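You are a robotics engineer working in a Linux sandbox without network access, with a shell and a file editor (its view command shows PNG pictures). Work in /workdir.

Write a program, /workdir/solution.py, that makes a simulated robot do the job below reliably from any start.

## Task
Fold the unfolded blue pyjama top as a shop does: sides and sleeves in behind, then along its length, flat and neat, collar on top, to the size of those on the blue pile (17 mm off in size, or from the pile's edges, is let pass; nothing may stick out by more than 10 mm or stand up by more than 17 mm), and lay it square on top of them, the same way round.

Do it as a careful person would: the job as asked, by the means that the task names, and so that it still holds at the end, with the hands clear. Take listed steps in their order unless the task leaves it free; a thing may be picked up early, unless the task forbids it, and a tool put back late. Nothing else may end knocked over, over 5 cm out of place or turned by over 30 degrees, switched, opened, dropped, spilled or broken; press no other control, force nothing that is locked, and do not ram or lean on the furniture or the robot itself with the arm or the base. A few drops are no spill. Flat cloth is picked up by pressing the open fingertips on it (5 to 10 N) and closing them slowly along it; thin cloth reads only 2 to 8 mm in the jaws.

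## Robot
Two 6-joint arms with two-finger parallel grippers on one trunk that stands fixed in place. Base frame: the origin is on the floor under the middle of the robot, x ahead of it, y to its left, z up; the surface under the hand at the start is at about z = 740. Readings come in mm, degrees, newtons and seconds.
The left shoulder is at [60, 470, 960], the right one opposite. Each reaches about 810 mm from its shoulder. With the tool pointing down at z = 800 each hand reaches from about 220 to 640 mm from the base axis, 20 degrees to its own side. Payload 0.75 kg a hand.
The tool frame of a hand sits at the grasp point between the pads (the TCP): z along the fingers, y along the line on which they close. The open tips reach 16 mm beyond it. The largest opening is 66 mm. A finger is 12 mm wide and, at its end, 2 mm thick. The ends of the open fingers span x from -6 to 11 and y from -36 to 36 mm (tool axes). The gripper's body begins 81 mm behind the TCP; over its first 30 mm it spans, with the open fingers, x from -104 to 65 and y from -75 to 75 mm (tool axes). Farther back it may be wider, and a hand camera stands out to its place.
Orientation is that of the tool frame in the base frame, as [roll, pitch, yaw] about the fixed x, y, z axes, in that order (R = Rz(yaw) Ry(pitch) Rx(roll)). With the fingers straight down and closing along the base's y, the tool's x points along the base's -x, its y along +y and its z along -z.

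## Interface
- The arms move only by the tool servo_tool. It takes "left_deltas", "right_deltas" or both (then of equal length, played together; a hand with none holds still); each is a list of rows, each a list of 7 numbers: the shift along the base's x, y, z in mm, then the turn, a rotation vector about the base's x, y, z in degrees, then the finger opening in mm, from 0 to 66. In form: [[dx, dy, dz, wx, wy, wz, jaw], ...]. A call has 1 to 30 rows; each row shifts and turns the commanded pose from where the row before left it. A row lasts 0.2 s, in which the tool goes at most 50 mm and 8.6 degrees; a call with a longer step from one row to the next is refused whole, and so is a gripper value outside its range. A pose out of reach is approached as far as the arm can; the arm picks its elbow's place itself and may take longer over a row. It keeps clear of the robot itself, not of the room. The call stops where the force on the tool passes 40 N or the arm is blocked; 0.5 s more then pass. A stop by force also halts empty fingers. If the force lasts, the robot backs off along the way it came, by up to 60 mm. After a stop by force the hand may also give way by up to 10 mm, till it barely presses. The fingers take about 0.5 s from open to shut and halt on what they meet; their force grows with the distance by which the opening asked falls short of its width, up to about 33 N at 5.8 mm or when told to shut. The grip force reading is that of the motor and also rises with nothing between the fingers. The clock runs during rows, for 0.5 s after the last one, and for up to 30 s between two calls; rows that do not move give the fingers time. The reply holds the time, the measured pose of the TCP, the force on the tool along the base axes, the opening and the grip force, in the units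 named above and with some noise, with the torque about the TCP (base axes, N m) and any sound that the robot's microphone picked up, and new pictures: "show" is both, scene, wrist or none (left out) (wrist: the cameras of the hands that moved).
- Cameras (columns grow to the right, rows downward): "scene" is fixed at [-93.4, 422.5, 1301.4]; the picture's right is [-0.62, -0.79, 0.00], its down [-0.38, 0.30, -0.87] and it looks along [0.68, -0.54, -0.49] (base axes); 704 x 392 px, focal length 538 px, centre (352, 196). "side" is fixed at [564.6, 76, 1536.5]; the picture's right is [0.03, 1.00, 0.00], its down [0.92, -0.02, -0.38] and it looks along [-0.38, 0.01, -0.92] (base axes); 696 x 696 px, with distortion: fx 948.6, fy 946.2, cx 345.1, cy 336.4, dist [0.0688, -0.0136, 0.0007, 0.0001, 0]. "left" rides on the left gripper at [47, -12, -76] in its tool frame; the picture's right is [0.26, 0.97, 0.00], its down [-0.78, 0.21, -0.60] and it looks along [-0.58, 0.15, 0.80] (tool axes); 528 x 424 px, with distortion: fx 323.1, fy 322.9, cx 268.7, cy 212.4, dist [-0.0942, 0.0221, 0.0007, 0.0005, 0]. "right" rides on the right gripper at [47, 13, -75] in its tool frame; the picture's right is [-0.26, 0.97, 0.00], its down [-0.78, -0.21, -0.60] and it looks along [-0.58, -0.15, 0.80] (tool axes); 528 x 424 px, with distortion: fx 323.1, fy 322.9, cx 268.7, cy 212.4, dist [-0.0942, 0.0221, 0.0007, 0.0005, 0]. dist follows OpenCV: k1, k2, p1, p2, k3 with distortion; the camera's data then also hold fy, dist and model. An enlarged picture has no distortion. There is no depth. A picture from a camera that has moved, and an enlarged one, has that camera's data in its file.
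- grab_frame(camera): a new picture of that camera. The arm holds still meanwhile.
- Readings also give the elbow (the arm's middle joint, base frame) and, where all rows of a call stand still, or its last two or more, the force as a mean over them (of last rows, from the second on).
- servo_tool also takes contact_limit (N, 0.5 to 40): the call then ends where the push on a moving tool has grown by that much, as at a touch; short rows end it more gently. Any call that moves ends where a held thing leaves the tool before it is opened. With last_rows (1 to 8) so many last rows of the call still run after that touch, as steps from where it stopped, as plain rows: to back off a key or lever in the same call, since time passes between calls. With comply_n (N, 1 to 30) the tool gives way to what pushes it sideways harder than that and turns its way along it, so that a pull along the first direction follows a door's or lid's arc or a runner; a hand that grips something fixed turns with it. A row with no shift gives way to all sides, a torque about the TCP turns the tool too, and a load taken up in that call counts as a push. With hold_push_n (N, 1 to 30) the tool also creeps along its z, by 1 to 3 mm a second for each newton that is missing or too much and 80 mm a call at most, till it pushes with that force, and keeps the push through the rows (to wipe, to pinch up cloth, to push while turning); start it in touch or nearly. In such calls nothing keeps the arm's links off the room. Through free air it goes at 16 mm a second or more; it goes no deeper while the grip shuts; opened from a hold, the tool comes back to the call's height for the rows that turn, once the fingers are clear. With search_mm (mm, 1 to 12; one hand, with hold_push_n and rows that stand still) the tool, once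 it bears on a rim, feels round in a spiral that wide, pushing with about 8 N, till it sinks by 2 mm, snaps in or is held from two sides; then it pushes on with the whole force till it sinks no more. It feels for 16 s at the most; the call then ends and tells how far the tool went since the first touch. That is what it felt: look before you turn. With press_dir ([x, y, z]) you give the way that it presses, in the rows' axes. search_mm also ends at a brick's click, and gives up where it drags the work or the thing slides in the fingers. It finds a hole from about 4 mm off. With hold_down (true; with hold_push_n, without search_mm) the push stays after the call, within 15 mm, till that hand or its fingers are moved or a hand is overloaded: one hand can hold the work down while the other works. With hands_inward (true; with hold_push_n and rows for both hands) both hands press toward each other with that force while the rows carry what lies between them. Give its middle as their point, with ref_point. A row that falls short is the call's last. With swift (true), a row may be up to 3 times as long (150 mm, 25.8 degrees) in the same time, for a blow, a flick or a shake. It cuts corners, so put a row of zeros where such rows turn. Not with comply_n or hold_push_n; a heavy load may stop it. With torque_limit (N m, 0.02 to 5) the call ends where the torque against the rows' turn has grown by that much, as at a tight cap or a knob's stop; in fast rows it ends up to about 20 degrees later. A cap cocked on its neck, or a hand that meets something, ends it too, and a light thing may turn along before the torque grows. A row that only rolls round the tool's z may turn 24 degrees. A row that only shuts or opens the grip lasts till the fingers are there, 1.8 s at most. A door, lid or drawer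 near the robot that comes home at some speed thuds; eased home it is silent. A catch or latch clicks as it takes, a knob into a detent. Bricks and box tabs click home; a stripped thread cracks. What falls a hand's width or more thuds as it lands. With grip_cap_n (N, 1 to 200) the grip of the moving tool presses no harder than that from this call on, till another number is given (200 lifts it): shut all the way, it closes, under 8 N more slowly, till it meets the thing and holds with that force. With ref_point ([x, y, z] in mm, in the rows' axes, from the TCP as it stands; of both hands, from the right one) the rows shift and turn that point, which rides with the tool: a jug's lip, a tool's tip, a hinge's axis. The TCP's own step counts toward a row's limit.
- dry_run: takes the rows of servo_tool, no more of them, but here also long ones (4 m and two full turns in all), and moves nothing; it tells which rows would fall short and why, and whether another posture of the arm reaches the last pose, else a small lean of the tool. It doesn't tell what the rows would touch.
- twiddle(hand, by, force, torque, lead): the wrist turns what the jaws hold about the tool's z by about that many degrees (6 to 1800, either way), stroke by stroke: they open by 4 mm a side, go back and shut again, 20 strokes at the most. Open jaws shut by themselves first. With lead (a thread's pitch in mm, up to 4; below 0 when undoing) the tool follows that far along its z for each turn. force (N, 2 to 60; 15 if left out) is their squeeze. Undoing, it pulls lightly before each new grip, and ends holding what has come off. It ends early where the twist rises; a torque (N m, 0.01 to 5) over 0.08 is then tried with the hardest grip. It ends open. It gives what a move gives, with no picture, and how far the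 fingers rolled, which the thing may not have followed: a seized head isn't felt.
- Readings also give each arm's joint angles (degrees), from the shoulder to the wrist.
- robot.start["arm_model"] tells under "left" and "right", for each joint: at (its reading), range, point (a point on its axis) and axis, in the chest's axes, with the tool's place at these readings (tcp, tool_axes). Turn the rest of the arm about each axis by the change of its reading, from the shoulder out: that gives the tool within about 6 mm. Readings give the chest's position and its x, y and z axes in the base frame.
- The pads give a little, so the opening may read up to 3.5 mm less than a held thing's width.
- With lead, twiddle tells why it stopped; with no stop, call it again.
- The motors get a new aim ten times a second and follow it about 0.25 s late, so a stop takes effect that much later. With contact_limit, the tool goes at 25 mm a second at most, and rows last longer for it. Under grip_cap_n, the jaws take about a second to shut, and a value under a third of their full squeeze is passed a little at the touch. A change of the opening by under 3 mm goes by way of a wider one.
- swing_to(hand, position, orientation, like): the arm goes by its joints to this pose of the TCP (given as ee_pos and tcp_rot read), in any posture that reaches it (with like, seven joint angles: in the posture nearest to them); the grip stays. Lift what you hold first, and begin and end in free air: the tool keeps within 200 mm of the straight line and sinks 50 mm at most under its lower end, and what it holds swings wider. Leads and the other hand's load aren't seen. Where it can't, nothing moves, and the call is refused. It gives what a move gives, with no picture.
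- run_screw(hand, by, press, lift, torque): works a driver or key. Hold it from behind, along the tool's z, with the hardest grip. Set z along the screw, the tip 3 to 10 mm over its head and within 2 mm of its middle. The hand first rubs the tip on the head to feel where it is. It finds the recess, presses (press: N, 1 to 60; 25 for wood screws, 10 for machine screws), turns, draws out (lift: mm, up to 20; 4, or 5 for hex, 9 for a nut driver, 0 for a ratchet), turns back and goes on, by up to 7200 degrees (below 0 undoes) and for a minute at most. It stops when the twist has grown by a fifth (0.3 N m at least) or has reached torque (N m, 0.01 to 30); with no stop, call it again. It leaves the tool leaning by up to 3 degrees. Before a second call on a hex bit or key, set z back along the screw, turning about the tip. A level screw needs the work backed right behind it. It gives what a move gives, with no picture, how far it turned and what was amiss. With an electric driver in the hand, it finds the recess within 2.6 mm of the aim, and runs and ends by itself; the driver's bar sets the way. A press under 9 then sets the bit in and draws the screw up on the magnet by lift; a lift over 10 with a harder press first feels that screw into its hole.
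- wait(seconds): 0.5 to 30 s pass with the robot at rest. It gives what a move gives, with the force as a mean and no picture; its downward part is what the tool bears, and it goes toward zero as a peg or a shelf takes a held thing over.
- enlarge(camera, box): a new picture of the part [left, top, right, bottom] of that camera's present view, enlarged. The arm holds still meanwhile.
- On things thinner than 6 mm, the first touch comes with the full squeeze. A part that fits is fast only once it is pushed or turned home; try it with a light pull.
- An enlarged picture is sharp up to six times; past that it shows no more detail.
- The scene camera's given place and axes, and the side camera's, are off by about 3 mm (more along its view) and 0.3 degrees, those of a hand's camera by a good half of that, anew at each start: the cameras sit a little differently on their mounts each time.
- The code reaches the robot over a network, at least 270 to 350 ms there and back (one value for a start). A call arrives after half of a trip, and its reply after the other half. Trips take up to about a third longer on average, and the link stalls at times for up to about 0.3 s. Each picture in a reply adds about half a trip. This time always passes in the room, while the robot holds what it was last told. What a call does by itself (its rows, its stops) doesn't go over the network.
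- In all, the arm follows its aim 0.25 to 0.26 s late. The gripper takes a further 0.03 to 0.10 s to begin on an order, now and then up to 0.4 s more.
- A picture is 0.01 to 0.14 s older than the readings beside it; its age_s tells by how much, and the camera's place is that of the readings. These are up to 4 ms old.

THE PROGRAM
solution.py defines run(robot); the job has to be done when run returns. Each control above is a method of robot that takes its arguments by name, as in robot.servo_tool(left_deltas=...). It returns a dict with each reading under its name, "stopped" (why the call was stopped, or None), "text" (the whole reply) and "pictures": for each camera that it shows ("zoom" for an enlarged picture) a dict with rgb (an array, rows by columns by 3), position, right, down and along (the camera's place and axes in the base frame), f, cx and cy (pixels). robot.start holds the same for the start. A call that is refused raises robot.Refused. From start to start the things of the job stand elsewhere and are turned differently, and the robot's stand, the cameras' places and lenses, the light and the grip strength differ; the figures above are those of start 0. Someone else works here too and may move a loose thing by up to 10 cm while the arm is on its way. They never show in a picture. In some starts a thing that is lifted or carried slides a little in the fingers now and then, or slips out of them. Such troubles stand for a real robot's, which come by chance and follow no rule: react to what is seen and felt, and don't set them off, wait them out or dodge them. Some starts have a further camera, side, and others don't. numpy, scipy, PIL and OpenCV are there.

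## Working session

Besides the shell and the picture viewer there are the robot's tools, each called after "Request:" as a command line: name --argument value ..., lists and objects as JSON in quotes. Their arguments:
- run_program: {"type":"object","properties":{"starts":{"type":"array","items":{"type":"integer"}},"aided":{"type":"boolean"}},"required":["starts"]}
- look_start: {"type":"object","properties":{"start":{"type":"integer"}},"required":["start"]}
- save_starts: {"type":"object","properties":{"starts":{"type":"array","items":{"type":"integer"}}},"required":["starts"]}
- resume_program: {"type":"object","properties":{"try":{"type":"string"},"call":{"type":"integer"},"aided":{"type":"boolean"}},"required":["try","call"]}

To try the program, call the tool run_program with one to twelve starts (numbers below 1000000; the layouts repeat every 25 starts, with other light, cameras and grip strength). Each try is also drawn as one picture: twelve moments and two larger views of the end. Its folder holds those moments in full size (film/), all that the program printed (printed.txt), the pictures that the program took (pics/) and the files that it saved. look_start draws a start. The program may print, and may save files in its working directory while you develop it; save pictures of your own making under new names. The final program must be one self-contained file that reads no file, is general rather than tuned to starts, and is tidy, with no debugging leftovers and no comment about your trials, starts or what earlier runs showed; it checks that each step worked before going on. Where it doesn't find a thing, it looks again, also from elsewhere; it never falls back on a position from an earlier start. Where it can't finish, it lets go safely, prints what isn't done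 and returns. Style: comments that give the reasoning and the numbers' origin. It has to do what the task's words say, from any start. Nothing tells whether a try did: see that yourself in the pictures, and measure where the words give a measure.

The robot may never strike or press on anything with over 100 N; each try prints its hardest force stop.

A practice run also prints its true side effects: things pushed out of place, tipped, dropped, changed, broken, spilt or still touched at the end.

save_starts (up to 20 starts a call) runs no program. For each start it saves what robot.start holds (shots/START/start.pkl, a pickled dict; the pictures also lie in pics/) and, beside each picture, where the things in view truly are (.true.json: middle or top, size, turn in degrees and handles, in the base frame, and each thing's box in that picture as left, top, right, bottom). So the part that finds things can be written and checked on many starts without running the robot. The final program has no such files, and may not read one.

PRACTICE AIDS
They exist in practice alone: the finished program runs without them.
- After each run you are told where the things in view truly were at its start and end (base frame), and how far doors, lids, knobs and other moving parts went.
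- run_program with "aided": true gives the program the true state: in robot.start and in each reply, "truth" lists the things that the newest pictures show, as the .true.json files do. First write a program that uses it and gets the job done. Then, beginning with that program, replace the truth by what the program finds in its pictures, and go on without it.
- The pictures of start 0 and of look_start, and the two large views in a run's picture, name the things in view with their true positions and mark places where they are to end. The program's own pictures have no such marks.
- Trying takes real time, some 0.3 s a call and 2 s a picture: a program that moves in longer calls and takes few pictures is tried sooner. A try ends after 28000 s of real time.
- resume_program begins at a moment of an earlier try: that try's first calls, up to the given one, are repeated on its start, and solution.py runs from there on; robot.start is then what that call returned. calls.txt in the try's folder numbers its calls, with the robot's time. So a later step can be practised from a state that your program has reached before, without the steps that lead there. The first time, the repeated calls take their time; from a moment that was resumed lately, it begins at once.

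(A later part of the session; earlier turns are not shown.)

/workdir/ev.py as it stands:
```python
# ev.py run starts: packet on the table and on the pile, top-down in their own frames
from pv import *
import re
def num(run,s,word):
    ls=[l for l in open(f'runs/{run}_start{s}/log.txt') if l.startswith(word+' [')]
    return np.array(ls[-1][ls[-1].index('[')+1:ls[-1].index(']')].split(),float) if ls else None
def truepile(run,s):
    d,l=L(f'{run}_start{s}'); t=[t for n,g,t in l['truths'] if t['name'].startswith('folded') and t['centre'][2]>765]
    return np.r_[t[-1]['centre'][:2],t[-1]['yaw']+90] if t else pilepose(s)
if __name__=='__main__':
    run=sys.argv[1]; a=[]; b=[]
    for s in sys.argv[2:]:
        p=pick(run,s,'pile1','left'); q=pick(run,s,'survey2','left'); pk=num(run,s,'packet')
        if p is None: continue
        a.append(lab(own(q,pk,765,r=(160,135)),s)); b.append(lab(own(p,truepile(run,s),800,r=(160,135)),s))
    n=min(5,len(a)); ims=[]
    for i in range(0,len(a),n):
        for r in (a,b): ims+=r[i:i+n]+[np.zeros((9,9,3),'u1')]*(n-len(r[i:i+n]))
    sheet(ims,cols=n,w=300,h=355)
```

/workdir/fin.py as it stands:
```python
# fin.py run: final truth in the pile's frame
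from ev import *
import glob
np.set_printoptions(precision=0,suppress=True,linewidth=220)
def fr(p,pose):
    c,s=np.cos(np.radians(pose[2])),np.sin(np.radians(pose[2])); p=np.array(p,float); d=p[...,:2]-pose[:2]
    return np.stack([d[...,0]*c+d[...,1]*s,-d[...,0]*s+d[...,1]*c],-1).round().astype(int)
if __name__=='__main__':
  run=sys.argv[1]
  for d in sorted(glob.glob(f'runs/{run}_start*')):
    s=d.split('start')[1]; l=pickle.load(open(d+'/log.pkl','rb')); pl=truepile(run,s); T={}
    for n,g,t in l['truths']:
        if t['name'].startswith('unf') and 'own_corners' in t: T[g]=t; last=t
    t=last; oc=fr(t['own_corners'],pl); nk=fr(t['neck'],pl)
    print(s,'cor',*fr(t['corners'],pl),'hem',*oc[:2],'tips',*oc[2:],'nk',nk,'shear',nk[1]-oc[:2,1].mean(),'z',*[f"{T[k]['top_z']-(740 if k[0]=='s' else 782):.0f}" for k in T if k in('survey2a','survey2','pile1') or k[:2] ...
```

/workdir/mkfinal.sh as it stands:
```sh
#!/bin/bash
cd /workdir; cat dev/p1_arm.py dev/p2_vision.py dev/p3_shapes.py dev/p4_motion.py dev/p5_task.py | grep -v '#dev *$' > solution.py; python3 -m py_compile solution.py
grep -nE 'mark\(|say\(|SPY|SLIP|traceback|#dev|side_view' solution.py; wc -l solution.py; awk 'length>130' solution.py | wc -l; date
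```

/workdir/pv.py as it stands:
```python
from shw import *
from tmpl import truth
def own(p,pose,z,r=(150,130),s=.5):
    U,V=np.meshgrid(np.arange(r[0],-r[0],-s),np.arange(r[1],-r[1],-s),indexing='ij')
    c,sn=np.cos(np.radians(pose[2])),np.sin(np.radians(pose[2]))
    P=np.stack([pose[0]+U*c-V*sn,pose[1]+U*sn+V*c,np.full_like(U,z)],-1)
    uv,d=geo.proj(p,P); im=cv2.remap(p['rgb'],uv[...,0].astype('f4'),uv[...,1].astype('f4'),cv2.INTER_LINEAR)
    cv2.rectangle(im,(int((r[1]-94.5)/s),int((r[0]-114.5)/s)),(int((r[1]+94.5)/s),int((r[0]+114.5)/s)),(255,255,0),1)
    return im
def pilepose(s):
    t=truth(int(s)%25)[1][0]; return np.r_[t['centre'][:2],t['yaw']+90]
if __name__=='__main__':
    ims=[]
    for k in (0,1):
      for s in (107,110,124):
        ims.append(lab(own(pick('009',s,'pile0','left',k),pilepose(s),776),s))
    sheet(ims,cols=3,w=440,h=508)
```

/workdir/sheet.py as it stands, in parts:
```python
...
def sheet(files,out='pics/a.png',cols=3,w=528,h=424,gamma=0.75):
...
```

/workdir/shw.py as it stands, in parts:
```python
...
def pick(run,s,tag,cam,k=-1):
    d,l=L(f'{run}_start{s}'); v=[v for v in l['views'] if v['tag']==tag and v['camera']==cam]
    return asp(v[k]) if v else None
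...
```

```bash
cd /workdir && grep -h overhang runs/038_*/log.txt | head -50; ls runs | grep 038; python3 fin.py 038 2>&1 | tail -30; sed -n 1,200p ev3.py | head -60
```

```text
  overhang -1.0 49.81818181818182 0.5
  overhang 1.0 43.0 10.5
  overhang -1.0 58.0 10.5
  overhang 1.0 36.0 4.5
  overhang -1.0 63.76470588235294 4.5
  overhang 1.0 48.0 -1.5
  overhang -1.0 56.0 16.5
  overhang 1.0 36.0 6.5
  overhang -1.0 36.0 8.5
  overhang 1.0 48.0 8.5
  overhang -1.0 36.0 12.5
  overhang 1.0 44.0 6.5
  overhang -1.0 40.0 2.5
  overhang 1.0 42.0 6.5
  overhang -1.0 38.0 12.5
  overhang 1.0 40.0 0.5
  overhang -1.0 46.0 4.5
  overhang 1.0 42.0 4.5
  overhang -1.0 16.0 2.5
  overhang 1.0 40.0 14.5
  overhang -1.0 48.0 12.5
  overhang 1.0 44.0 -7.5
  overhang -1.0 42.0 -5.5
  overhang 1.0 48.0 4.5
038_start900
038_start901
038_start902
038_start903
038_start904
038_start905
038_start906
038_start907
038_start908
038_start909
038_start910
038_start916
900 cor [-111  -81] [ 85 -95] [92 88] [-106   91] hem [67 81] [ 69 -63] tips [34 52] [ 13 -51] nk [92 -7] shear -16.0 z 42 44 39 38 38 38 38 38 31 31
901 cor [-119  -84] [  82 -104] [96 75] [-102   90] hem [68 80] [ 71 -67] tips [33 44] [  6 -56] nk [ 95 -14] shear -20.5 z 40 42 36 35 35 35 35 35 34 34
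902 cor [  91 -100] [95 78] [-106   84] [-106  -79] hem [71 73] [ 76 -66] tips [32 52] [ 23 -64] nk [100 -11] shear -14.5 z 43 41 37 37 37 37 35 33 32 32
903 cor [-120  -76] [  73 -111] [92 72] [-104  107] hem [73 77] [ 66 -67] tips [33 42] [ -8 -48] nk [ 88 -20] shear -25.0 z 36 38 37 37 37 30 30 30 30 30
904 cor [-114  -82] [ 93 -82] [88 99] [-98  90] hem [69 61] [ 66 -81] tips [24 64] [ 16 -41] nk [95 13] shear 23.0 z 40 40 35 34 34 34 32 31 31 31
905 cor [-116  -93] [ 99 -83] [86 97] [-95  93] hem [66 56] [ 67 -82] tips [29 50] [ 18 -45] nk [100  11] shear 24.0 z 37 44 35 33 33 33 33 33 30 30
906 cor [ 85 -91] [87 92] [-106   94] [-111  -82] hem [75 59] [ 66 -90] tips [27 54] [-29   4] nk [93  2] shear 17.5 z 42 41 40 40 38 38 36 33 33 33
907 cor [-107  -89] [ 99 -96] [98 79] [-94  93] hem [74 55] [ 72 -80] tips [36 49] [  5 -50] nk [105  -6] shear 6.5 z 43 43 36 36 36 36 34 31 29 29
908 cor [ 88 -93] [98 87] [-95  99] [-116  -75] hem [76 72] [ 69 -74] tips [40 50] [-3 32] nk [102 -12] shear -11.0 z 43 41 37 36 33 32 31 31 31 31
909 cor [-96 -98] [108 -75] [ 80 100] [-109   82] hem [45 84] [ 78 -61] tips [24 60] [  6 -45] nk [100  15] shear 3.5 z 44 43 35 33 33 33 33 33 32 32
910 cor [-114 -101] [ 95 -99] [92 79] [-107   85] hem [66 48] [ 73 -81] tips [33 35] [ 11 -60] nk [99 -6] shear 10.5 z 38 38 33 33 31 30 30 30 30 30
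916 cor [ 82 -89] [91 85] [-107   96] [-112  -77] hem [66 75] [ 70 -67] tips [29 51] [  7 -58] nk [91 -1] shear -5.0 z 44 42 40 37 37 33 33 33 31 31
# ev3.py run [starts]: the end, top-down in the frame of the pile as the camera saw it before
from ev import *
import glob
run=sys.argv[1]; ims=[]
for d in sorted(glob.glob(f'runs/{run}_start*')):
    s=d.split('start')[1]
    if sys.argv[2:] and s not in sys.argv[2:]: continue
    p=pick(run,s,'pile3','left')
    if p is None: continue
    ims.append(lab(own(p,num(run,s,'pile')[:3],797,r=(150,130)),s))
sheet(ims,cols=4,w=380,h=438)
```

```bash
cd /workdir && diff dev_037/p5_task.py dev/p5_task.py; wc -l dev/*.py; cat var.py 2>/dev/null || cat dev/var.py
```

```text
295a296,303
> def farthest(rig, views, pose, side, first, last, height):
>     """The point (u, v) at which cloth reaches farthest to one side of a pose's middle line, between two values of u."""
>     us, vs = np.meshgrid(np.arange(first, last, 4.0), np.arange(60.0, 284.0, 2.0), indexing="ij")
>     plan = rig.eyes.plan(views, place_points(np.dstack([us, side * vs, np.full_like(us, rig.eyes.table + height)]), pose))
>     reach = 59.0 + 2.0 * ((plan > 0.5) & (np.cumsum(plan < -0.5, axis=1) == 0)).sum(axis=1)
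>     return float(us[reach > reach.max() - 5, 0].mean()), float(reach.max())
> 
> 
303,307c311,313
<         us, vs = np.meshgrid(np.arange(first, last, 4.0), np.arange(60.0, 284.0, 4.0), indexing="ij")
<         plan = rig.eyes.plan(views, place_points(np.dstack([us, side * vs, np.full_like(us, rig.eyes.table + 6)]), top))
<         reach = 58.0 + 4.0 * ((plan > 0.5) & (np.cumsum(plan < -0.5, axis=1) == 0)).sum(axis=1)
<         if reach.max() > FOLD_V + allowed:
<             return float(us[reach > reach.max() - 6, 0].mean()), float(reach.max())
---
>         point = farthest(rig, views, top, side, first, last, 6.0)
>         if point[1] > FOLD_V + allowed:
>             return point
559a566,595
> TUCK_AT = 6.0
> TUCK_TO = 0.0
> TUCK_JAW = 30.0
> 
> 
> def tuck_in(rig, arm, pile):
>     """Push in a shoulder or a corner of the hem that overhangs the pile's side."""
>     mark("pile1")   #dev
>     views, edge = look_down_on(rig, arm, pile), FOLDED[1] / 2
>     for side in (-arm.side, arm.side):
>         along, across = farthest(rig, views, pile, side, 0.0, 100.0, PILE_HEIGHT + 8)
>         say("  overhang", side, along, across - edge)   #dev
>         if not TUCK_AT < across - edge < 30:
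>             continue
> 
>         def at(beyond, height):     # the fingers' straight faces, 6 mm from their middle, are toward the top
>             point = [min(along, 65.0), side * (edge + 6 + beyond), rig.eyes.table + PILE_HEIGHT + height]
>             return place_points(point, pile), tool(pile[2] - side * 90), TUCK_JAW
> 
>         start, between = across - edge + 8, (place_points([0, 0, rig.eyes.table + 160], pile), tool(pile[2]), TUCK_JAW)
>         if abs(at(start, 0)[0][1]) > WRIST_ROOM - 40:
>             continue
>         mark("tuck")   #dev
>         rig.move({arm: [between, at(start, 50)]}, rest=1, gain=0.8)
>         rig.move({arm: [at(start, -4)]}, pace=20, rest=1)
>         rig.move({arm: [at(TUCK_TO, -4)]}, pace=6, rest=1, gain=0)
>         rig.move({arm: [at(start, -4), at(start, 50), between]}, pace=25)
>     mark("pile1b"); look_down_on(rig, arm, pile)   #dev
> 
> 
584c620
<                 mark("pile1"); look_down_on(rig, arm, pile)   #dev
---
>                 tuck_in(rig, arm, pile)
    53 dev/dbg.py
    21 dev/e1.py
    16 dev/e2.py
    73 dev/e3.py
   127 dev/e4.py
   153 dev/e5.py
   170 dev/e6.py
   161 dev/e7.py
   179 dev/e8.py
   203 dev/e9.py
    23 dev/kin.py
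    50 dev/lib0.py
   164 dev/p1_arm.py
   224 dev/p2_vision.py
   127 dev/p3_shapes.py
    83 dev/p4_motion.py
   670 dev/p5_task.py
    20 dev/t1.py
    15 dev/t2.py
    96 dev/var.py
  2628 total

def mark(t): SPY.tag=t
def say(*a): SPY.say(*a)
def side_view(rig,pose,z,tag,n):
    mark(tag)
    for yaw in (80,105)[:n]:
        rig.move({rig.right:[(np.r_[pose[:2],z]-max(300,pose[1]-90)*heading(yaw),tool(yaw,40,yaw),66.)]},show='wrist',rest=1)
def fake_slip(rig):
    global SLIP
    SLIP=0; a=rig.left; rig.move({a:[(*a.aim,20.)]},rest=3,gain=0); rig.move({a:[(a.aim[0]+30*UP,a.aim[1],0.)]},rest=3,gain=0)

def after(name,action,nth=1):
    f=globals()[name]; n=[0]
    def g(rig,*a,**k):
        r=f(rig,*a,**k); n[0]+=1
        if n[0]==nth: say('INJECT after',name); action(rig,r,*a); say('INJECT done')
        return r
    globals()[name]=g
def shove(d,spot,**kw):
    def act(rig,pose,*a):
        slide(rig,pose,np.array(pose[:3])+d,spot,**kw); survey(rig)
    return act
def shove_pile(d):
    def act(rig,pile,*a):
        arm=rig.left; R=tool(pile[2]); p=place_points([0,-135,rig.eyes.table+12],pile)
        rig.move({arm:[(p+90*UP,R,66.)]},rest=1); R=tool(pile[2]+90)
        rig.move({arm:[(p+90*UP,R,66.),(p,R,66.)]},pace=25,rest=1); rig.move({arm:[(p+heading(pile[2]+90)*(40+d),R,66.)]},pace=8,rest=1)
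        rig.move({arm:[(p+heading(pile[2]+90)*(20+d),R,66.),(p+heading(pile[2]+90)*(20+d)+150*UP,R,66.)]},pace=25)
    return act
def drop_in(tag,share,nth=1):
    """the jaws open part-way through the nth move with this tag"""
    real=Rig.move; n=[0]
    def move(rig,ways,pace=42.,**kw):
        if SPY.tag==tag:
            n[0]+=1
            if n[0]==nth:
                say('INJECT drop',tag); paths=rig.paths(ways,pace); k=int(len(next(iter(paths.values())))*share); arm=next(iter(ways))
                real(rig,{a:p[:k] for a,p in paths.items()},pace=pace); real(rig,{arm:[(*arm.aim,25.)]},rest=3,gain=0)
                real(rig,{a:[(*q[:2],25. if a is arm else q[2]) for q in p[k:]] for a,p in paths.items()},pace=pace)
                return real(rig,{a:p[-1:] for a,p in paths.items()},pace=pace,**dict(kw,rest=4))
        return real(rig,ways,pace=pace,**kw)
    Rig.move=move
INJ=dict(top0=lambda:after('calibrate',shove([45,-75,-8],(-175,115))),
         top0b=lambda:after('calibrate',shove([90,-20,8],(-175,115))),
         top1=lambda:after('square_up',shove([10,-75,5],(-175,115))),
         strip=lambda:after('fold_sides',shove([10,70,4],(-200,62),lean=17)),
         stripb=lambda:after('fold_sides',shove([40,-70,-6],(-170,62),lean=17)),
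         packet=lambda:after('fold_lengthwise',shove([20,-80,8],(0,62),lean=17)),
         pile=lambda:after('find_pile',shove_pile(50),2),
         sleeve=lambda:drop_in('over',.45), sleeve2=lambda:drop_in('over',.7,3),
         bring=lambda:drop_in('bring',.5))
VAR={}
DO={}
real_run=run
NOSIDE=0
def main(robot):
    globals().update(VAR.get(robot.num,{}))
    if NOSIDE: robot.start=dict(robot.start,pictures={k:v for k,v in robot.start['pictures'].items() if k!='side'})
    if robot.num in DO: INJ[DO[robot.num]]()
    real_run(robot)
INJ['sleeve3']=lambda:drop_in('over',.7,1)
INJ['sleeve4']=lambda:drop_in('over',.85,3)
DO={}
def logged(name,word):
    f=globals()[name]
    def g(*a,**k):
        r=f(*a,**k); say(word,r[0] if isinstance(r,tuple) else r); return r
    globals()[name]=g
logged('find_strip','strip'); logged('find_hem','hem'); logged('find_packet','packet')
def refuse(force,times,only=None):
    """the first pinches made with this force count as missed"""
    real=globals()['grip']; n=[0]
    def g(rig,pinches,f,least,steps=4):
        if f==force and n[0]<times:
            n[0]+=1; say('INJECT miss')
            if only is None: return real(rig,pinches,f,17.9,steps)
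            rc=globals()['close_on']
            def c(rig,*a):
                rc(rig,*a); getattr(rig,only).gap=.5
            globals()['close_on']=c
            try: return real(rig,pinches,f,least,steps)
            finally: globals()['close_on']=rc
        return real(rig,pinches,f,least,steps)
    globals()['grip']=g
INJ.update(m_sl2=lambda:refuse(6.,2),m_slr=lambda:refuse(6.,2,'right'),m_sh=lambda:refuse(7.,1),m_shl=lambda:refuse(7.,1,'left'),m_pk=lambda:refuse(8.,1))
DO={875:'m_sl2',876:'m_sl2',877:'m_slr',878:'m_slr',879:'m_slr',880:'m_sh',881:'m_sh',882:'m_shl',883:'m_pk',884:'m_pk',885:'m_pk'}
def skew(deg,dv=0):
    real=globals()['lay_on_pile']
    globals()['lay_on_pile']=lambda rig,arm,pile,held:(globals().update(MOVED=1.),real(rig,arm,pile+[0,dv,deg,0],held),globals().update(MOVED=.15))[1]
def shear(v):
    real=globals()['turn_over']
    def g(*a):
        globals()['LAY_SHIFT']=v; return real(*a)
    globals()['turn_over']=g; globals()['straighten']=lambda rig,hem,pile:(mark('survey2'),find_packet(rig,[*place_points([-80,0],hem),hem[2]],pile)[0])[1]
INJ.update(L=lambda:shear(-22.),R=lambda:shear(0.),cw=lambda:skew(-6),ccw=lambda:skew(6),vr=lambda:skew(0,-9),vl=lambda:skew(0,9))
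DO={900:'L',901:'L',902:'L',903:'L',904:'R',905:'R',906:'R',907:'cw',908:'cw',909:'ccw',910:'vr',916:'vl'}
```

```bash
cd /workdir && cat ev.py | head -70; cat > ev5.py <<'EOF'
from ev import *
import glob
run=sys.argv[1]; ims=[]
for s in sys.argv[2:]:
    for tag in ('pile1','pile1b','pile3'):
        p=pick(run,s,tag,'left')
        ims.append(lab(own(p,num(run,s,'pile')[:3],792,r=(150,130)),s+tag))
sheet(ims,cols=6,w=300,h=346)
EOF
python3 ev5.py 038 900 901 903 904 905 907
```

```text
# ev.py run starts: packet on the table and on the pile, top-down in their own frames
from pv import *
import re
def num(run,s,word):
    ls=[l for l in open(f'runs/{run}_start{s}/log.txt') if l.startswith(word+' [')]
    return np.array(ls[-1][ls[-1].index('[')+1:ls[-1].index(']')].split(),float) if ls else None
def truepile(run,s):
    d,l=L(f'{run}_start{s}'); t=[t for n,g,t in l['truths'] if t['name'].startswith('folded') and t['centre'][2]>765]
    return np.r_[t[-1]['centre'][:2],t[-1]['yaw']+90] if t else pilepose(s)
if __name__=='__main__':
    run=sys.argv[1]; a=[]; b=[]
    for s in sys.argv[2:]:
        p=pick(run,s,'pile1','left'); q=pick(run,s,'survey2','left'); pk=num(run,s,'packet')
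        if p is None: continue
        a.append(lab(own(q,pk,765,r=(160,135)),s)); b.append(lab(own(p,truepile(run,s),800,r=(160,135)),s))
    n=min(5,len(a)); ims=[]
    for i in range(0,len(a),n):
        for r in (a,b): ims+=r[i:i+n]+[np.zeros((9,9,3),'u1')]*(n-len(r[i:i+n]))
    sheet(ims,cols=n,w=300,h=355)
```

View /workdir/pics/a.png

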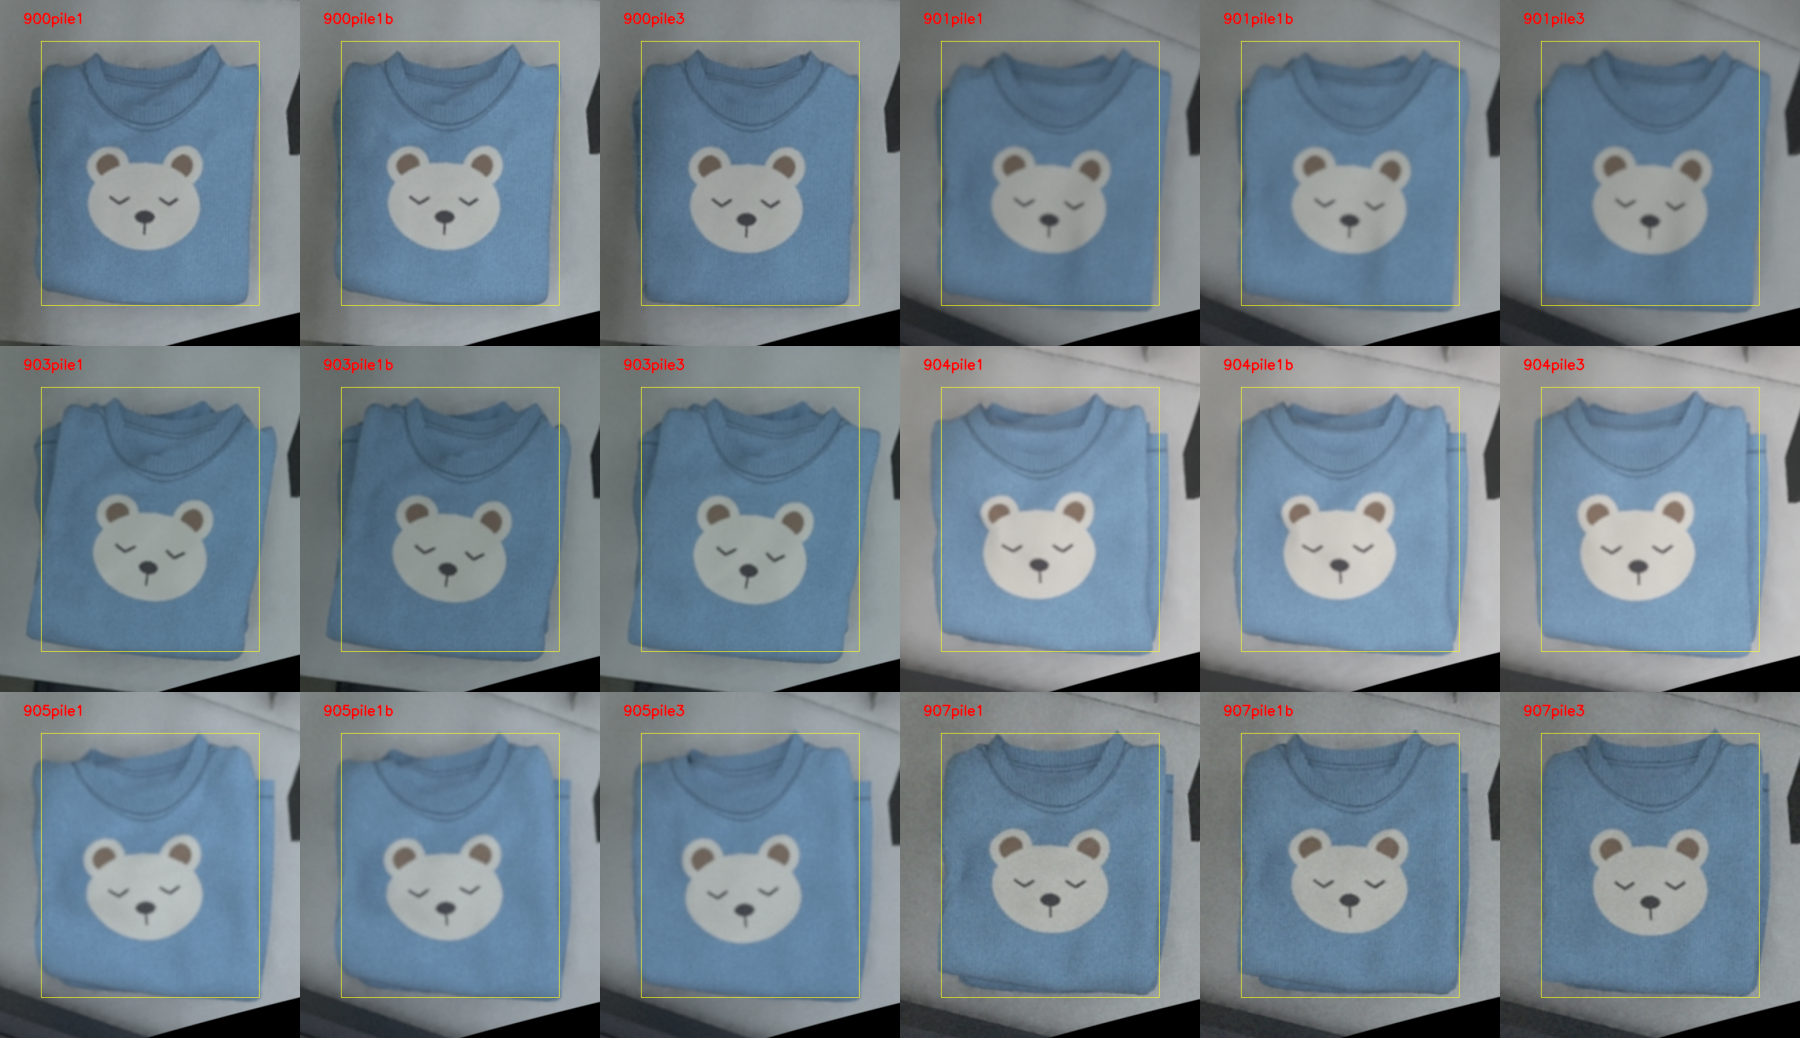

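```bash
cd /workdir && mkdir -p dev_038 && cp dev/p5_task.py dev_038/ && for f in p1_arm p2_vision p3_shapes p4_motion p5_task; do diff -q dev_037/$f.py dev/$f.py; done; cp dev_037/p5_task.py dev/p5_task.py && ./mkfinal.sh && wc -l solution.py && cp solution.py final_039.py && sed -n 1,420p solution.py
```

```text
Files dev_037/p5_task.py and dev/p5_task.py differ
1182 solution.py
0
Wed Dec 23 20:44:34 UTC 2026
1182 solution.py
"""Fold a pyjama top as a shop does, and lay it on the pile.

The top lies on its front, its collar toward the robot. It is slid straight, each side is folded
onto its back by the cuff, and the shoulders are laid over the hem, which brings the collar on top,
pointing away as on the pile. One hand then takes it by its side and draws it onto the pile.
Every step is aimed by the cameras and checked by them or by the jaws. Units are mm and degrees.
"""
import numpy as np
import cv2
from scipy.spatial.transform import Rotation

UP = np.array([0.0, 0.0, 1.0])
TIP = 16.0            # the fingertips reach this far beyond the TCP
WIDE_OPEN = 66.0


class Trouble(Exception):
    """A step that could not be done; the text says which."""


class Stopped(Trouble):
    """The robot ended a move early: it met something, or what it held has left the fingers."""


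def turn(rotvec_deg):
    return Rotation.from_rotvec(rotvec_deg, degrees=True).as_matrix()


def turn_of(matrix):
    return Rotation.from_matrix(matrix).as_rotvec(degrees=True)


def heading(angle_deg):
    """The level unit vector with this angle from the base's x."""
    return np.array([np.cos(np.radians(angle_deg)), np.sin(np.radians(angle_deg)), 0.0])


def angle_of(vector):
    return float(np.degrees(np.arctan2(vector[1], vector[0])))


def wrap(angle_deg):
    return (angle_deg + 180.0) % 360.0 - 180.0


def tool(yaw=0.0, lean=0.0, toward=0.0):
    """Tool axes: fingers down and closing along y, turned by yaw, then the tips leaned toward a heading."""
    return turn(lean * heading(toward - 90.0)) @ turn(yaw * UP) @ np.diag([-1.0, 1.0, -1.0])


class Arm:
    """One arm: its kinematics, the errors of its readings, and the command it was last given.

    The motors' readings are off by a fixed angle in each joint, which the
    calibration finds. All planning is in true poses of the point between the
    fingertips; this class turns those into the rows of servo_tool.
    """

    JOINTS = [0, 1, 3, 4, 5, 6]     # the third entry of the readings is a dummy
    HAND = 216.0                    # from the wrist's joint to the fingertips, by the arm's model
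    REACH = 586.0                   # of the wrist: 606 stretched, but the shoulder's range ends before that
    # The joints' response in free air: friction leaves each LAG degrees behind its command, and the
    # arm's weight adds SAG. Both grow with each mm that the hand reaches out from the joint.
    LAG = np.array([0.15, 0.34, 0.44, 0.08, 0.22, 0.17])
    LAG_PER_MM = np.array([0.0, 0.0016, 0.0, 0.0, 0.0, 0.0])
    SAG = np.array([0.0, 0.2, -0.36, 0.0, 0.0, 0.0])
    SAG_PER_MM = np.array([0.0, 0.0032, 0.0, 0.003, 0.0, 0.0])

    def __init__(self, name, start):
        self.name = name
        self.side = 1.0 if name == "left" else -1.0
        model, chest = start["arm_model"][name], np.array(start["chest position"])
        self.at = np.array(model["at"])[self.JOINTS]
        axis = np.array(model["axis"])[self.JOINTS]
        self.axis = axis / np.linalg.norm(axis, axis=1)[:, None]
        self.point = np.array(model["point"])[self.JOINTS] + chest
        self.limits = np.array(model["range"])[self.JOINTS].T
        self.tcp0 = np.array(model["tcp"]) + chest
        self.axes0 = Rotation.from_matrix(np.array(model["tool_axes"]).T).as_matrix()
        self.shoulder = self.point[1]
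        self.offset = np.zeros(6)       # true joint angles less read ones
        self.drag = np.zeros(6)         # -1..1: the way each joint last moved
        self.jaw = WIDE_OPEN
        self.read(start)
        self.reset_command()

    def forward(self, joints):
        """TCP, tool axes and Jacobian (mm and degrees per degree)."""
        rot, shift, axes, points = np.eye(3), np.zeros(3), [], []
        for axis, point, step in zip(self.axis, self.point, turn(self.axis * (joints - self.at)[:, None])):
            axes.append(rot @ axis)
            points.append(rot @ point + shift)
            shift = shift + rot @ (point - step @ point)
            rot = rot @ step
        tcp, axes = rot @ self.tcp0 + shift, np.array(axes)
        return tcp, rot @ self.axes0, np.vstack([np.radians(np.cross(axes, tcp - np.array(points))).T, axes.T])

    def inverse(self, tcp, axes, joints):
        """Joint angles for a pose, by damped Newton steps from a guess; for one out of reach, the best that were met."""
        weight = np.array([1.0, 1.0, 1.0, 3.0, 3.0, 3.0])     # a degree counts as 3 mm, the hand being 200 mm long
        best, least = joints, np.inf
        for _ in range(30):
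            place, rot, jacobian = self.forward(joints)
            error = np.r_[tcp - place, turn_of(axes @ rot.T)] * weight
            if np.linalg.norm(error) < least:
                best, least = joints, np.linalg.norm(error)
            if least < 0.05:
                break
            jacobian = jacobian * weight[:, None]
            step = np.linalg.solve(jacobian.T @ jacobian + 0.01 * np.eye(6), jacobian.T @ error)
            joints = np.clip(joints + step / max(1.0, np.abs(step).max() / 15.0), *self.limits)
        return best

    def within_reach(self, tip, axes, toward=None):
        """These tool axes, the tips leaned away from the shoulder (or toward a heading) as far as the reach demands."""
        toward = angle_of(tip - self.shoulder) if toward is None else toward
        for lean in range(60):
            leaned = turn(lean * heading(toward - 90.0)) @ axes
            if np.linalg.norm(tip - self.shoulder - self.HAND * leaned[:, 2]) < self.REACH:
                break
        return leaned

    def read(self, reply):
        self.joints = np.array(reply[self.name + "_joint angles"])[self.JOINTS]
        self.gap = reply[self.name + "_finger_gap"]

    def pose(self):
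        """The true point between the fingertips and the true tool axes."""
        tcp, axes, _ = self.forward(self.joints + self.offset)
        return tcp + TIP * axes[:, 2], axes

    def lead(self, joints):
        """By how many degrees the command has to run ahead of these joint angles."""
        levers = np.degrees(self.forward(joints)[2][2])
        return (self.LAG + self.LAG_PER_MM * np.abs(levers)) * self.drag + self.SAG + self.SAG_PER_MM * levers

    def rows(self, path, stride=1.0):
        """Rows for a path of (tip, axes, jaw), the command running ahead by each joint's lag."""
        rows, joints = [], self.joints
        for tip, axes, jaw in path:
            goal = self.inverse(tip - TIP * axes[:, 2], axes, joints + self.offset) - self.offset
            self.drag = np.clip(self.drag + (goal - joints) / 0.3, -1.0, 1.0)
            joints = goal
            place, rot, _ = self.forward(joints + self.lead(joints))
            shift, spin = place - self.command[0], turn_of(rot @ self.command[1].T)
            share = stride / max(stride, np.linalg.norm(shift) / 49.5, np.linalg.norm(spin) / 8.5)    # a row's limits
            self.command = (self.command[0] + share * shift, turn(share * spin) @ self.command[1])
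            self.aim, self.jaw = (tip, axes), float(np.clip(jaw, 0.0, WIDE_OPEN))
            rows.append([*(share * shift).tolist(), *(share * spin).tolist(), self.jaw])
        return rows

    def learn(self, gain):
        """After a move through free air, the arm's place shows where the robot's command truly is."""
        place, rot, _ = self.forward(self.joints + self.lead(self.joints))
        gains = np.array([gain, gain, 1.0 if self.unsure else gain])      # unsure: the robot has changed its height
        self.command = (self.command[0] + gains * (place - self.command[0]),
                        turn(gain * turn_of(rot @ self.command[1].T)) @ self.command[1])
        self.unsure = False

    def reset_command(self):
        """At the start and after a stop, the command is where the arm stands."""
        self.command = self.forward(self.joints + self.lead(self.joints))[:2]
        self.aim, self.unsure = self.pose(), True


# ---------------------------------------------------------------- seeing

class View:
    """A picture, the place of its camera, and the points where blue cloth borders on the table."""

    def __init__(self, picture, camera, arm=None):
        self.camera, self.arm = camera, arm
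        self.rgb = picture["rgb"]
        self.lens = np.array([[picture["f"], 0, picture["cx"]], [0, picture.get("fy", picture["f"]), picture["cy"]],
                              [0, 0, 1.0]])
        self.dist = np.array(picture.get("dist", np.zeros(5)), float)
        self.given = (np.array(picture["position"], float),
                      np.array([picture["right"], picture["down"], picture["along"]], float).T)
        if arm is not None:     # keep a hand camera's place in the tool's frame
            self.joints = arm.joints
            tcp, axes, _ = arm.forward(self.joints)
            self.given = (axes.T @ (self.given[0] - tcp), axes.T @ self.given[1])

    def segment(self, cast):
        """Sort the pixels; cast is the ratio of blue to red that this camera gives to white."""
        smooth = cv2.GaussianBlur(self.rgb.astype(np.float32), (0, 0), 0.9)
        red, blue = smooth[..., 0] * cast, smooth[..., 2]
        # The cloth has 1.73 times as much blue as red and the table as much of each; the
        # robot's black parts stay under 58 of 255.
        self.lit = smooth.max(axis=2) > 58
        self.cloth = cv2.morphologyEx(((blue > 1.32 * red) & self.lit).astype(np.uint8), cv2.MORPH_OPEN,
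                                      np.ones((3, 3), np.uint8))
        self.bare = self.lit & (blue < 1.2 * red)
        contours = [c[:, 0] for c in cv2.findContours(self.cloth, cv2.RETR_LIST, cv2.CHAIN_APPROX_NONE)[0]
                    if len(c) > 60]
        pixels = np.vstack([c[::3] for c in contours] + [np.zeros((0, 2))]).astype(np.float32)
        along = np.vstack([(np.roll(c, -3, 0) - np.roll(c, 3, 0))[::3] for c in contours] + [np.zeros((0, 2))])
        outward = np.c_[-along[:, 1], along[:, 0]] / np.maximum(np.linalg.norm(along, axis=1), 1e-6)[:, None]
        self.edge = self.outward = np.zeros((0, 3))
        if len(pixels) == 0:
            return
        # Across a true edge the surplus of blue falls to nothing while red rises; where a
        # finger hides the cloth, red falls too. The edge is where half of the surplus is gone.
        steps = np.arange(-4.0, 5.1, 1.0)
        probe = (pixels[:, None] + steps[:, None] * outward[:, None]).astype(np.float32)
        surplus, reds = (cv2.remap(layer, probe, None, cv2.INTER_LINEAR, borderValue=0) for layer in (blue - red, red))
        inside, outside = surplus[:, :2].mean(axis=1), surplus[:, -2:].mean(axis=1)
        good = (inside > 15) & (outside < 0.35 * inside)
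        good &= (reds[:, -2:].min(axis=1) > 1.1 * reds[:, :2].mean(axis=1)) & (reds[:, 0] > 0)
        good &= reds.min(axis=1) > 0.55 * reds[:, 0]
        level = (surplus - outside[:, None]) / np.maximum(inside - outside, 1.0)[:, None]
        shift = steps[0] - 0.5 + np.clip(2.0 * level - 0.5, 0.0, 1.0).sum(axis=1)
        if good.any():
            pixels = (pixels + shift[:, None] * outward)[good]
            self.edge = self.rays(pixels)
            self.outward = self.rays(pixels + outward[good]) - self.edge

    def rays(self, pixels):
        """Directions through pixels, in the camera's axes."""
        flat = cv2.undistortPoints(np.asarray(pixels, float).reshape(-1, 1, 2), self.lens, self.dist)[:, 0]
        return np.c_[flat, np.ones(len(flat))]

    def place(self, mount):
        """Put the camera where it truly is, given the error of its mount (a shift and a turn)."""
        self.origin, self.axes = self.given[0] + mount[:3], turn(mount[3:]) @ self.given[1]
        self.frame = np.eye(3)
        if self.arm is not None:
            self.tcp, self.frame, self.jacobian = self.arm.forward(self.joints + self.arm.offset)
            self.origin, self.axes = self.tcp + self.frame @ self.origin, self.frame @ self.axes

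    def on_plane(self, rays, height):
        """Where rays meet a level plane, and their course for each mm of height."""
        ways = rays @ self.axes.T
        drift = ways / np.minimum(ways[:, 2:], -1e-3)
        return self.origin + drift * (height - self.origin[2]), drift

    def sample(self, layer, points):
        """A layer of the picture at points of the room; 0 where they are out of view."""
        local = (points - self.origin) @ self.axes
        depth = np.maximum(local[..., 2], 1e-3)
        x, y = local[..., 0] / depth, local[..., 1] / depth
        r2 = np.minimum(x * x + y * y, 4.0)
        k1, k2, p1, p2, _ = self.dist
        grow = 1 + k1 * r2 + k2 * r2 * r2
        u = self.lens[0, 0] * (x * grow + 2 * p1 * x * y + p2 * (r2 + 2 * x * x)) + self.lens[0, 2]
        v = self.lens[1, 1] * (y * grow + 2 * p2 * x * y + p1 * (r2 + 2 * y * y)) + self.lens[1, 2]
        grid = np.clip(np.stack([u, v], axis=-1), -9.0, 9999.0).astype(np.float32)
        grid[r2 >= 4.0] = -9.0
        return cv2.remap(layer, grid, None, cv2.INTER_LINEAR, borderValue=0)


def place_points(points, pose):
    """Points of a thing's own frame in the base frame; pose is x, y and the turn in degrees."""
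    points = np.array(points, float)
    points[..., :2] = points[..., :2] @ turn(pose[2] * UP)[:2, :2].T + pose[:2]
    return points


def own_points(points, pose):
    return (np.asarray(points, float)[..., :2] - pose[:2]) @ turn(pose[2] * UP)[:2, :2]


def nearest_side(ground, drift, outward, polygon, use=None):
    """For each ray the nearest side of an anticlockwise polygon that faces the same way as its edge.

    A ray meets the table at ground and lies drift farther on for each mm of height.
    Gives the side, how far along it the ray passes, its outward normal and the distance.
    """
    sides = np.roll(polygon, -1, axis=0) - polygon
    heights, sides = polygon[:, 2] + sides[:, 2] / 2, sides[:, :2]
    normals = np.c_[sides[:, 1], -sides[:, 0]] / np.linalg.norm(sides, axis=1)[:, None]
    offsets = ground[:, None] + drift[:, None] * heights[:, None] - polygon[:, :2]
    share = np.clip((offsets * sides).sum(axis=2) / (sides * sides).sum(axis=1), 0.0, 1.0)
    distance = np.linalg.norm(offsets - share[..., None] * sides, axis=2)
    distance[outward @ normals.T < 0.7 * np.linalg.norm(outward, axis=1)[:, None]] = 1e4
    if use is not None:
        distance[:, ~use] = 1e4
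    side, each = distance.argmin(axis=1), np.arange(len(ground))
    return side, share[each, side], normals[side], distance[each, side]


class Eyes:
    """Takes pictures and fits outlines to them, and with the outlines the errors of arms and cameras."""

    # How far off each thing may be: a joint's reading in degrees, a camera's mount in mm and degrees.
    JOINT_SPREAD = [1.0, 0.8, 1.0, 2.5, 2.0, 2.0]
    HAND_MOUNT_SPREAD = [1.5, 1.5, 1.5, 0.25, 0.25, 0.25]
    FIXED_MOUNT_SPREAD = [3.0, 3.0, 5.0, 0.3, 0.3, 0.3]

    def __init__(self, start, arms):
        self.arms = arms
        self.cameras = list(start["pictures"])
        self.slots, spread = {}, []
        for key, values in ([((name, "joints"), self.JOINT_SPREAD) for name in arms]
                            + [((c, "mount"), self.HAND_MOUNT_SPREAD if c in arms else self.FIXED_MOUNT_SPREAD)
                               for c in self.cameras] + [("table", [2.0])]):
            self.slots[key] = slice(len(spread), len(spread) + len(values))
            spread += values
        self.errors = np.zeros(len(spread))
        self.certainty = np.diag(np.array(spread) ** -2.0)
        self.cast = {}
        for camera, picture in start["pictures"].items():      # the white table is the reddest thing in view
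            pixels = cv2.GaussianBlur(picture["rgb"].astype(np.float32), (0, 0), 1.5).reshape(-1, 3)
            grey = pixels[np.abs(np.log((pixels[:, 2] + 1) / (pixels[:, 0] + 1))) < 0.3]
            white = grey[grey[:, 0] > np.percentile(grey[:, 0], 93)]
            self.cast[camera] = float(np.median(white[:, 2] / white[:, 0]))

    @property
    def table(self):
        return 740.0 + float(self.errors[self.slots["table"]][0])

    def views(self, reply):
        found = []
        for camera, picture in reply["pictures"].items():
            view = View(picture, camera, self.arms.get(camera))
            view.segment(self.cast[camera])
            found.append(view)
        self.place(found)
        return found

    def place(self, views):
        for name, arm in self.arms.items():
            arm.offset = self.errors[self.slots[name, "joints"]].copy()
        for view in views:
            view.place(self.errors[self.slots[view.camera, "mount"]])

    def plan(self, views, points):
        """For a grid of points: 1 where the views show cloth, -1 where bare table, 0 where neither."""
        votes = sum(v.sample(v.cloth.astype(np.float32) - v.bare, points) for v in views)
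        return np.clip(votes, -1.0, 1.0)

    def fit(self, views, outline, guess, spread, gates=(25, 12, 6, 4, 3), calibrate=False, use=None):
        """Fit the numbers of outline(numbers), corners with their heights over the table, to the views' edges.

        Gauss-Newton; edge points farther off than the gate of a round are left out.
        With calibrate, the errors of arms and cameras are fitted along and kept.
        Gives the numbers and the edge points that were matched.
        """
        guess, count = np.array(guess, float), len(self.errors)
        numbers, known = guess.copy(), self.errors.copy()
        free = slice(0 if calibrate else count, None)
        for gate in gates:
            self.place(views)
            polygon = outline(numbers)
            moves = np.stack([(outline(numbers + 0.01 * e) - polygon) / 0.01 for e in np.eye(len(numbers))], axis=-1)
            normal = np.diag(np.r_[np.zeros(count), np.array(spread, float) ** -2.0])
            normal[:count, :count] = self.certainty
            pull = normal @ np.r_[known - self.errors, guess - numbers]
            matched = [np.zeros((0, 2))]
            for view in views:
                ground, drift = view.on_plane(view.edge, self.table)
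                outward = view.on_plane(view.edge + view.outward, self.table)[0] - ground
                side, share, n, distance = nearest_side(ground[:, :2], drift[:, :2], outward[:, :2], polygon, use)
                near = distance < gate
                if near.sum() < 5:
                    continue
                ground, drift, outward, side, share, n = (a[near] for a in (ground, drift, outward, side, share, n))
                after = (side + 1) % len(polygon)
                points = ground + drift * (polygon[side, 2] * (1 - share) + polygon[after, 2] * share)[:, None]
                miss = ((points - polygon[side])[:, :2] * n).sum(axis=1)
                # How the miss changes when the ray is shifted, then when the camera is shifted and turned.
                slope = np.c_[n, -(n * drift[:, :2]).sum(axis=1)]
                rows = np.zeros((len(miss), len(pull)))
                twist = np.radians(np.cross(points - view.origin, slope))
                rows[:, self.slots[view.camera, "mount"]] = np.c_[slope @ view.frame, twist @ view.frame]
                if view.arm is not None:
                    twist = np.radians(np.cross(points - view.tcp, slope))
                    rows[:, self.slots[view.camera, "joints"]] = np.c_[slope, twist] @ view.jacobian
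                rows[:, self.slots["table"]] = -slope[:, 2:]
                moved = moves[side] * (1 - share)[:, None, None] + moves[after] * share[:, None, None]
                rows[:, count:] = -(moved * slope[..., None]).sum(axis=1)
                # A point is good to about a pixel, and to the cloth's thickness where seen at a slant. Its
                # neighbours share its error, so a picture counts as no more than 40 independent points.
                error2 = 0.5 + (outward * outward).sum(axis=1) * 0.5 + 2.0 * slope[:, 2] ** 2
                weight = (1 - (distance[near] / gate) ** 2) ** 2 / error2 * min(0.4, 40.0 / len(miss))
                normal += rows.T @ (rows * weight[:, None])
                pull -= rows.T @ (miss * weight)
                matched.append(points[:, :2])
            covariance = np.linalg.inv(normal[free, free])
            step = covariance @ pull[free]
            numbers += step[-len(numbers):]
            if calibrate:
                self.errors += step[:count]
        if calibrate:
            self.certainty = np.linalg.inv(covariance[:count, :count])
        self.place(views)
        return numbers, np.vstack(matched)


# ---------------------------------------------------------------- the top's shape

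# The left half of a short-sleeved top, in its own frame: the origin is the middle of the hem and
# the collar lies toward -x. Hem corner, armpit, the cuff's two ends (the outer one is blunt),
# shoulder, the collar's foot and tip, and the neckline. The fit scales it to the top that is seen.
HALF_TOP = np.array([(0, 166), (-263, 166), (-247, 202.5), (-339, 260), (-348, 251), (-381, 196.5), (-410, 140),
                     (-440, 64), (-451, 53), (-438, 32), (-434, 0)], float)
FLAT_HEIGHT = 4.0       # of the flat top's edge over the table


def top_outline(numbers):
    """numbers: x, y, turn, and by how many percent the top is longer and wider than HALF_TOP."""
    whole = np.vstack([HALF_TOP, HALF_TOP[-2::-1] * [1, -1]])
    return place_points(np.c_[whole * (1 + numbers[3:5] / 100.0), np.full(len(whole), FLAT_HEIGHT)], numbers)


def table_grid(height, cell, x=(100.0, 800.0), y=(-560.0, 720.0)):
    xs, ys = np.meshgrid(np.arange(*x, cell), np.arange(*y, cell), indexing="ij")
    return np.dstack([xs, ys, np.full_like(xs, height)])


def search(eyes, views, outline, ignore=None, turns=range(-180, 180, 5)):
    """A rough pose of an outline: it is slid and turned over the plan of the table.

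    Cloth counts for a pose just inside the outline and against it just outside; the
    middle is left out, as a print may be white. Cloth within the polygon ignore is left out too.
    """
    cell, reach, band = 8.0, 44, np.ones((9, 9), np.uint8)
    grid = table_grid(eyes.table + outline[:, 2].mean(), cell)
    plan = eyes.plan(views, grid)
    if ignore is not None:
```

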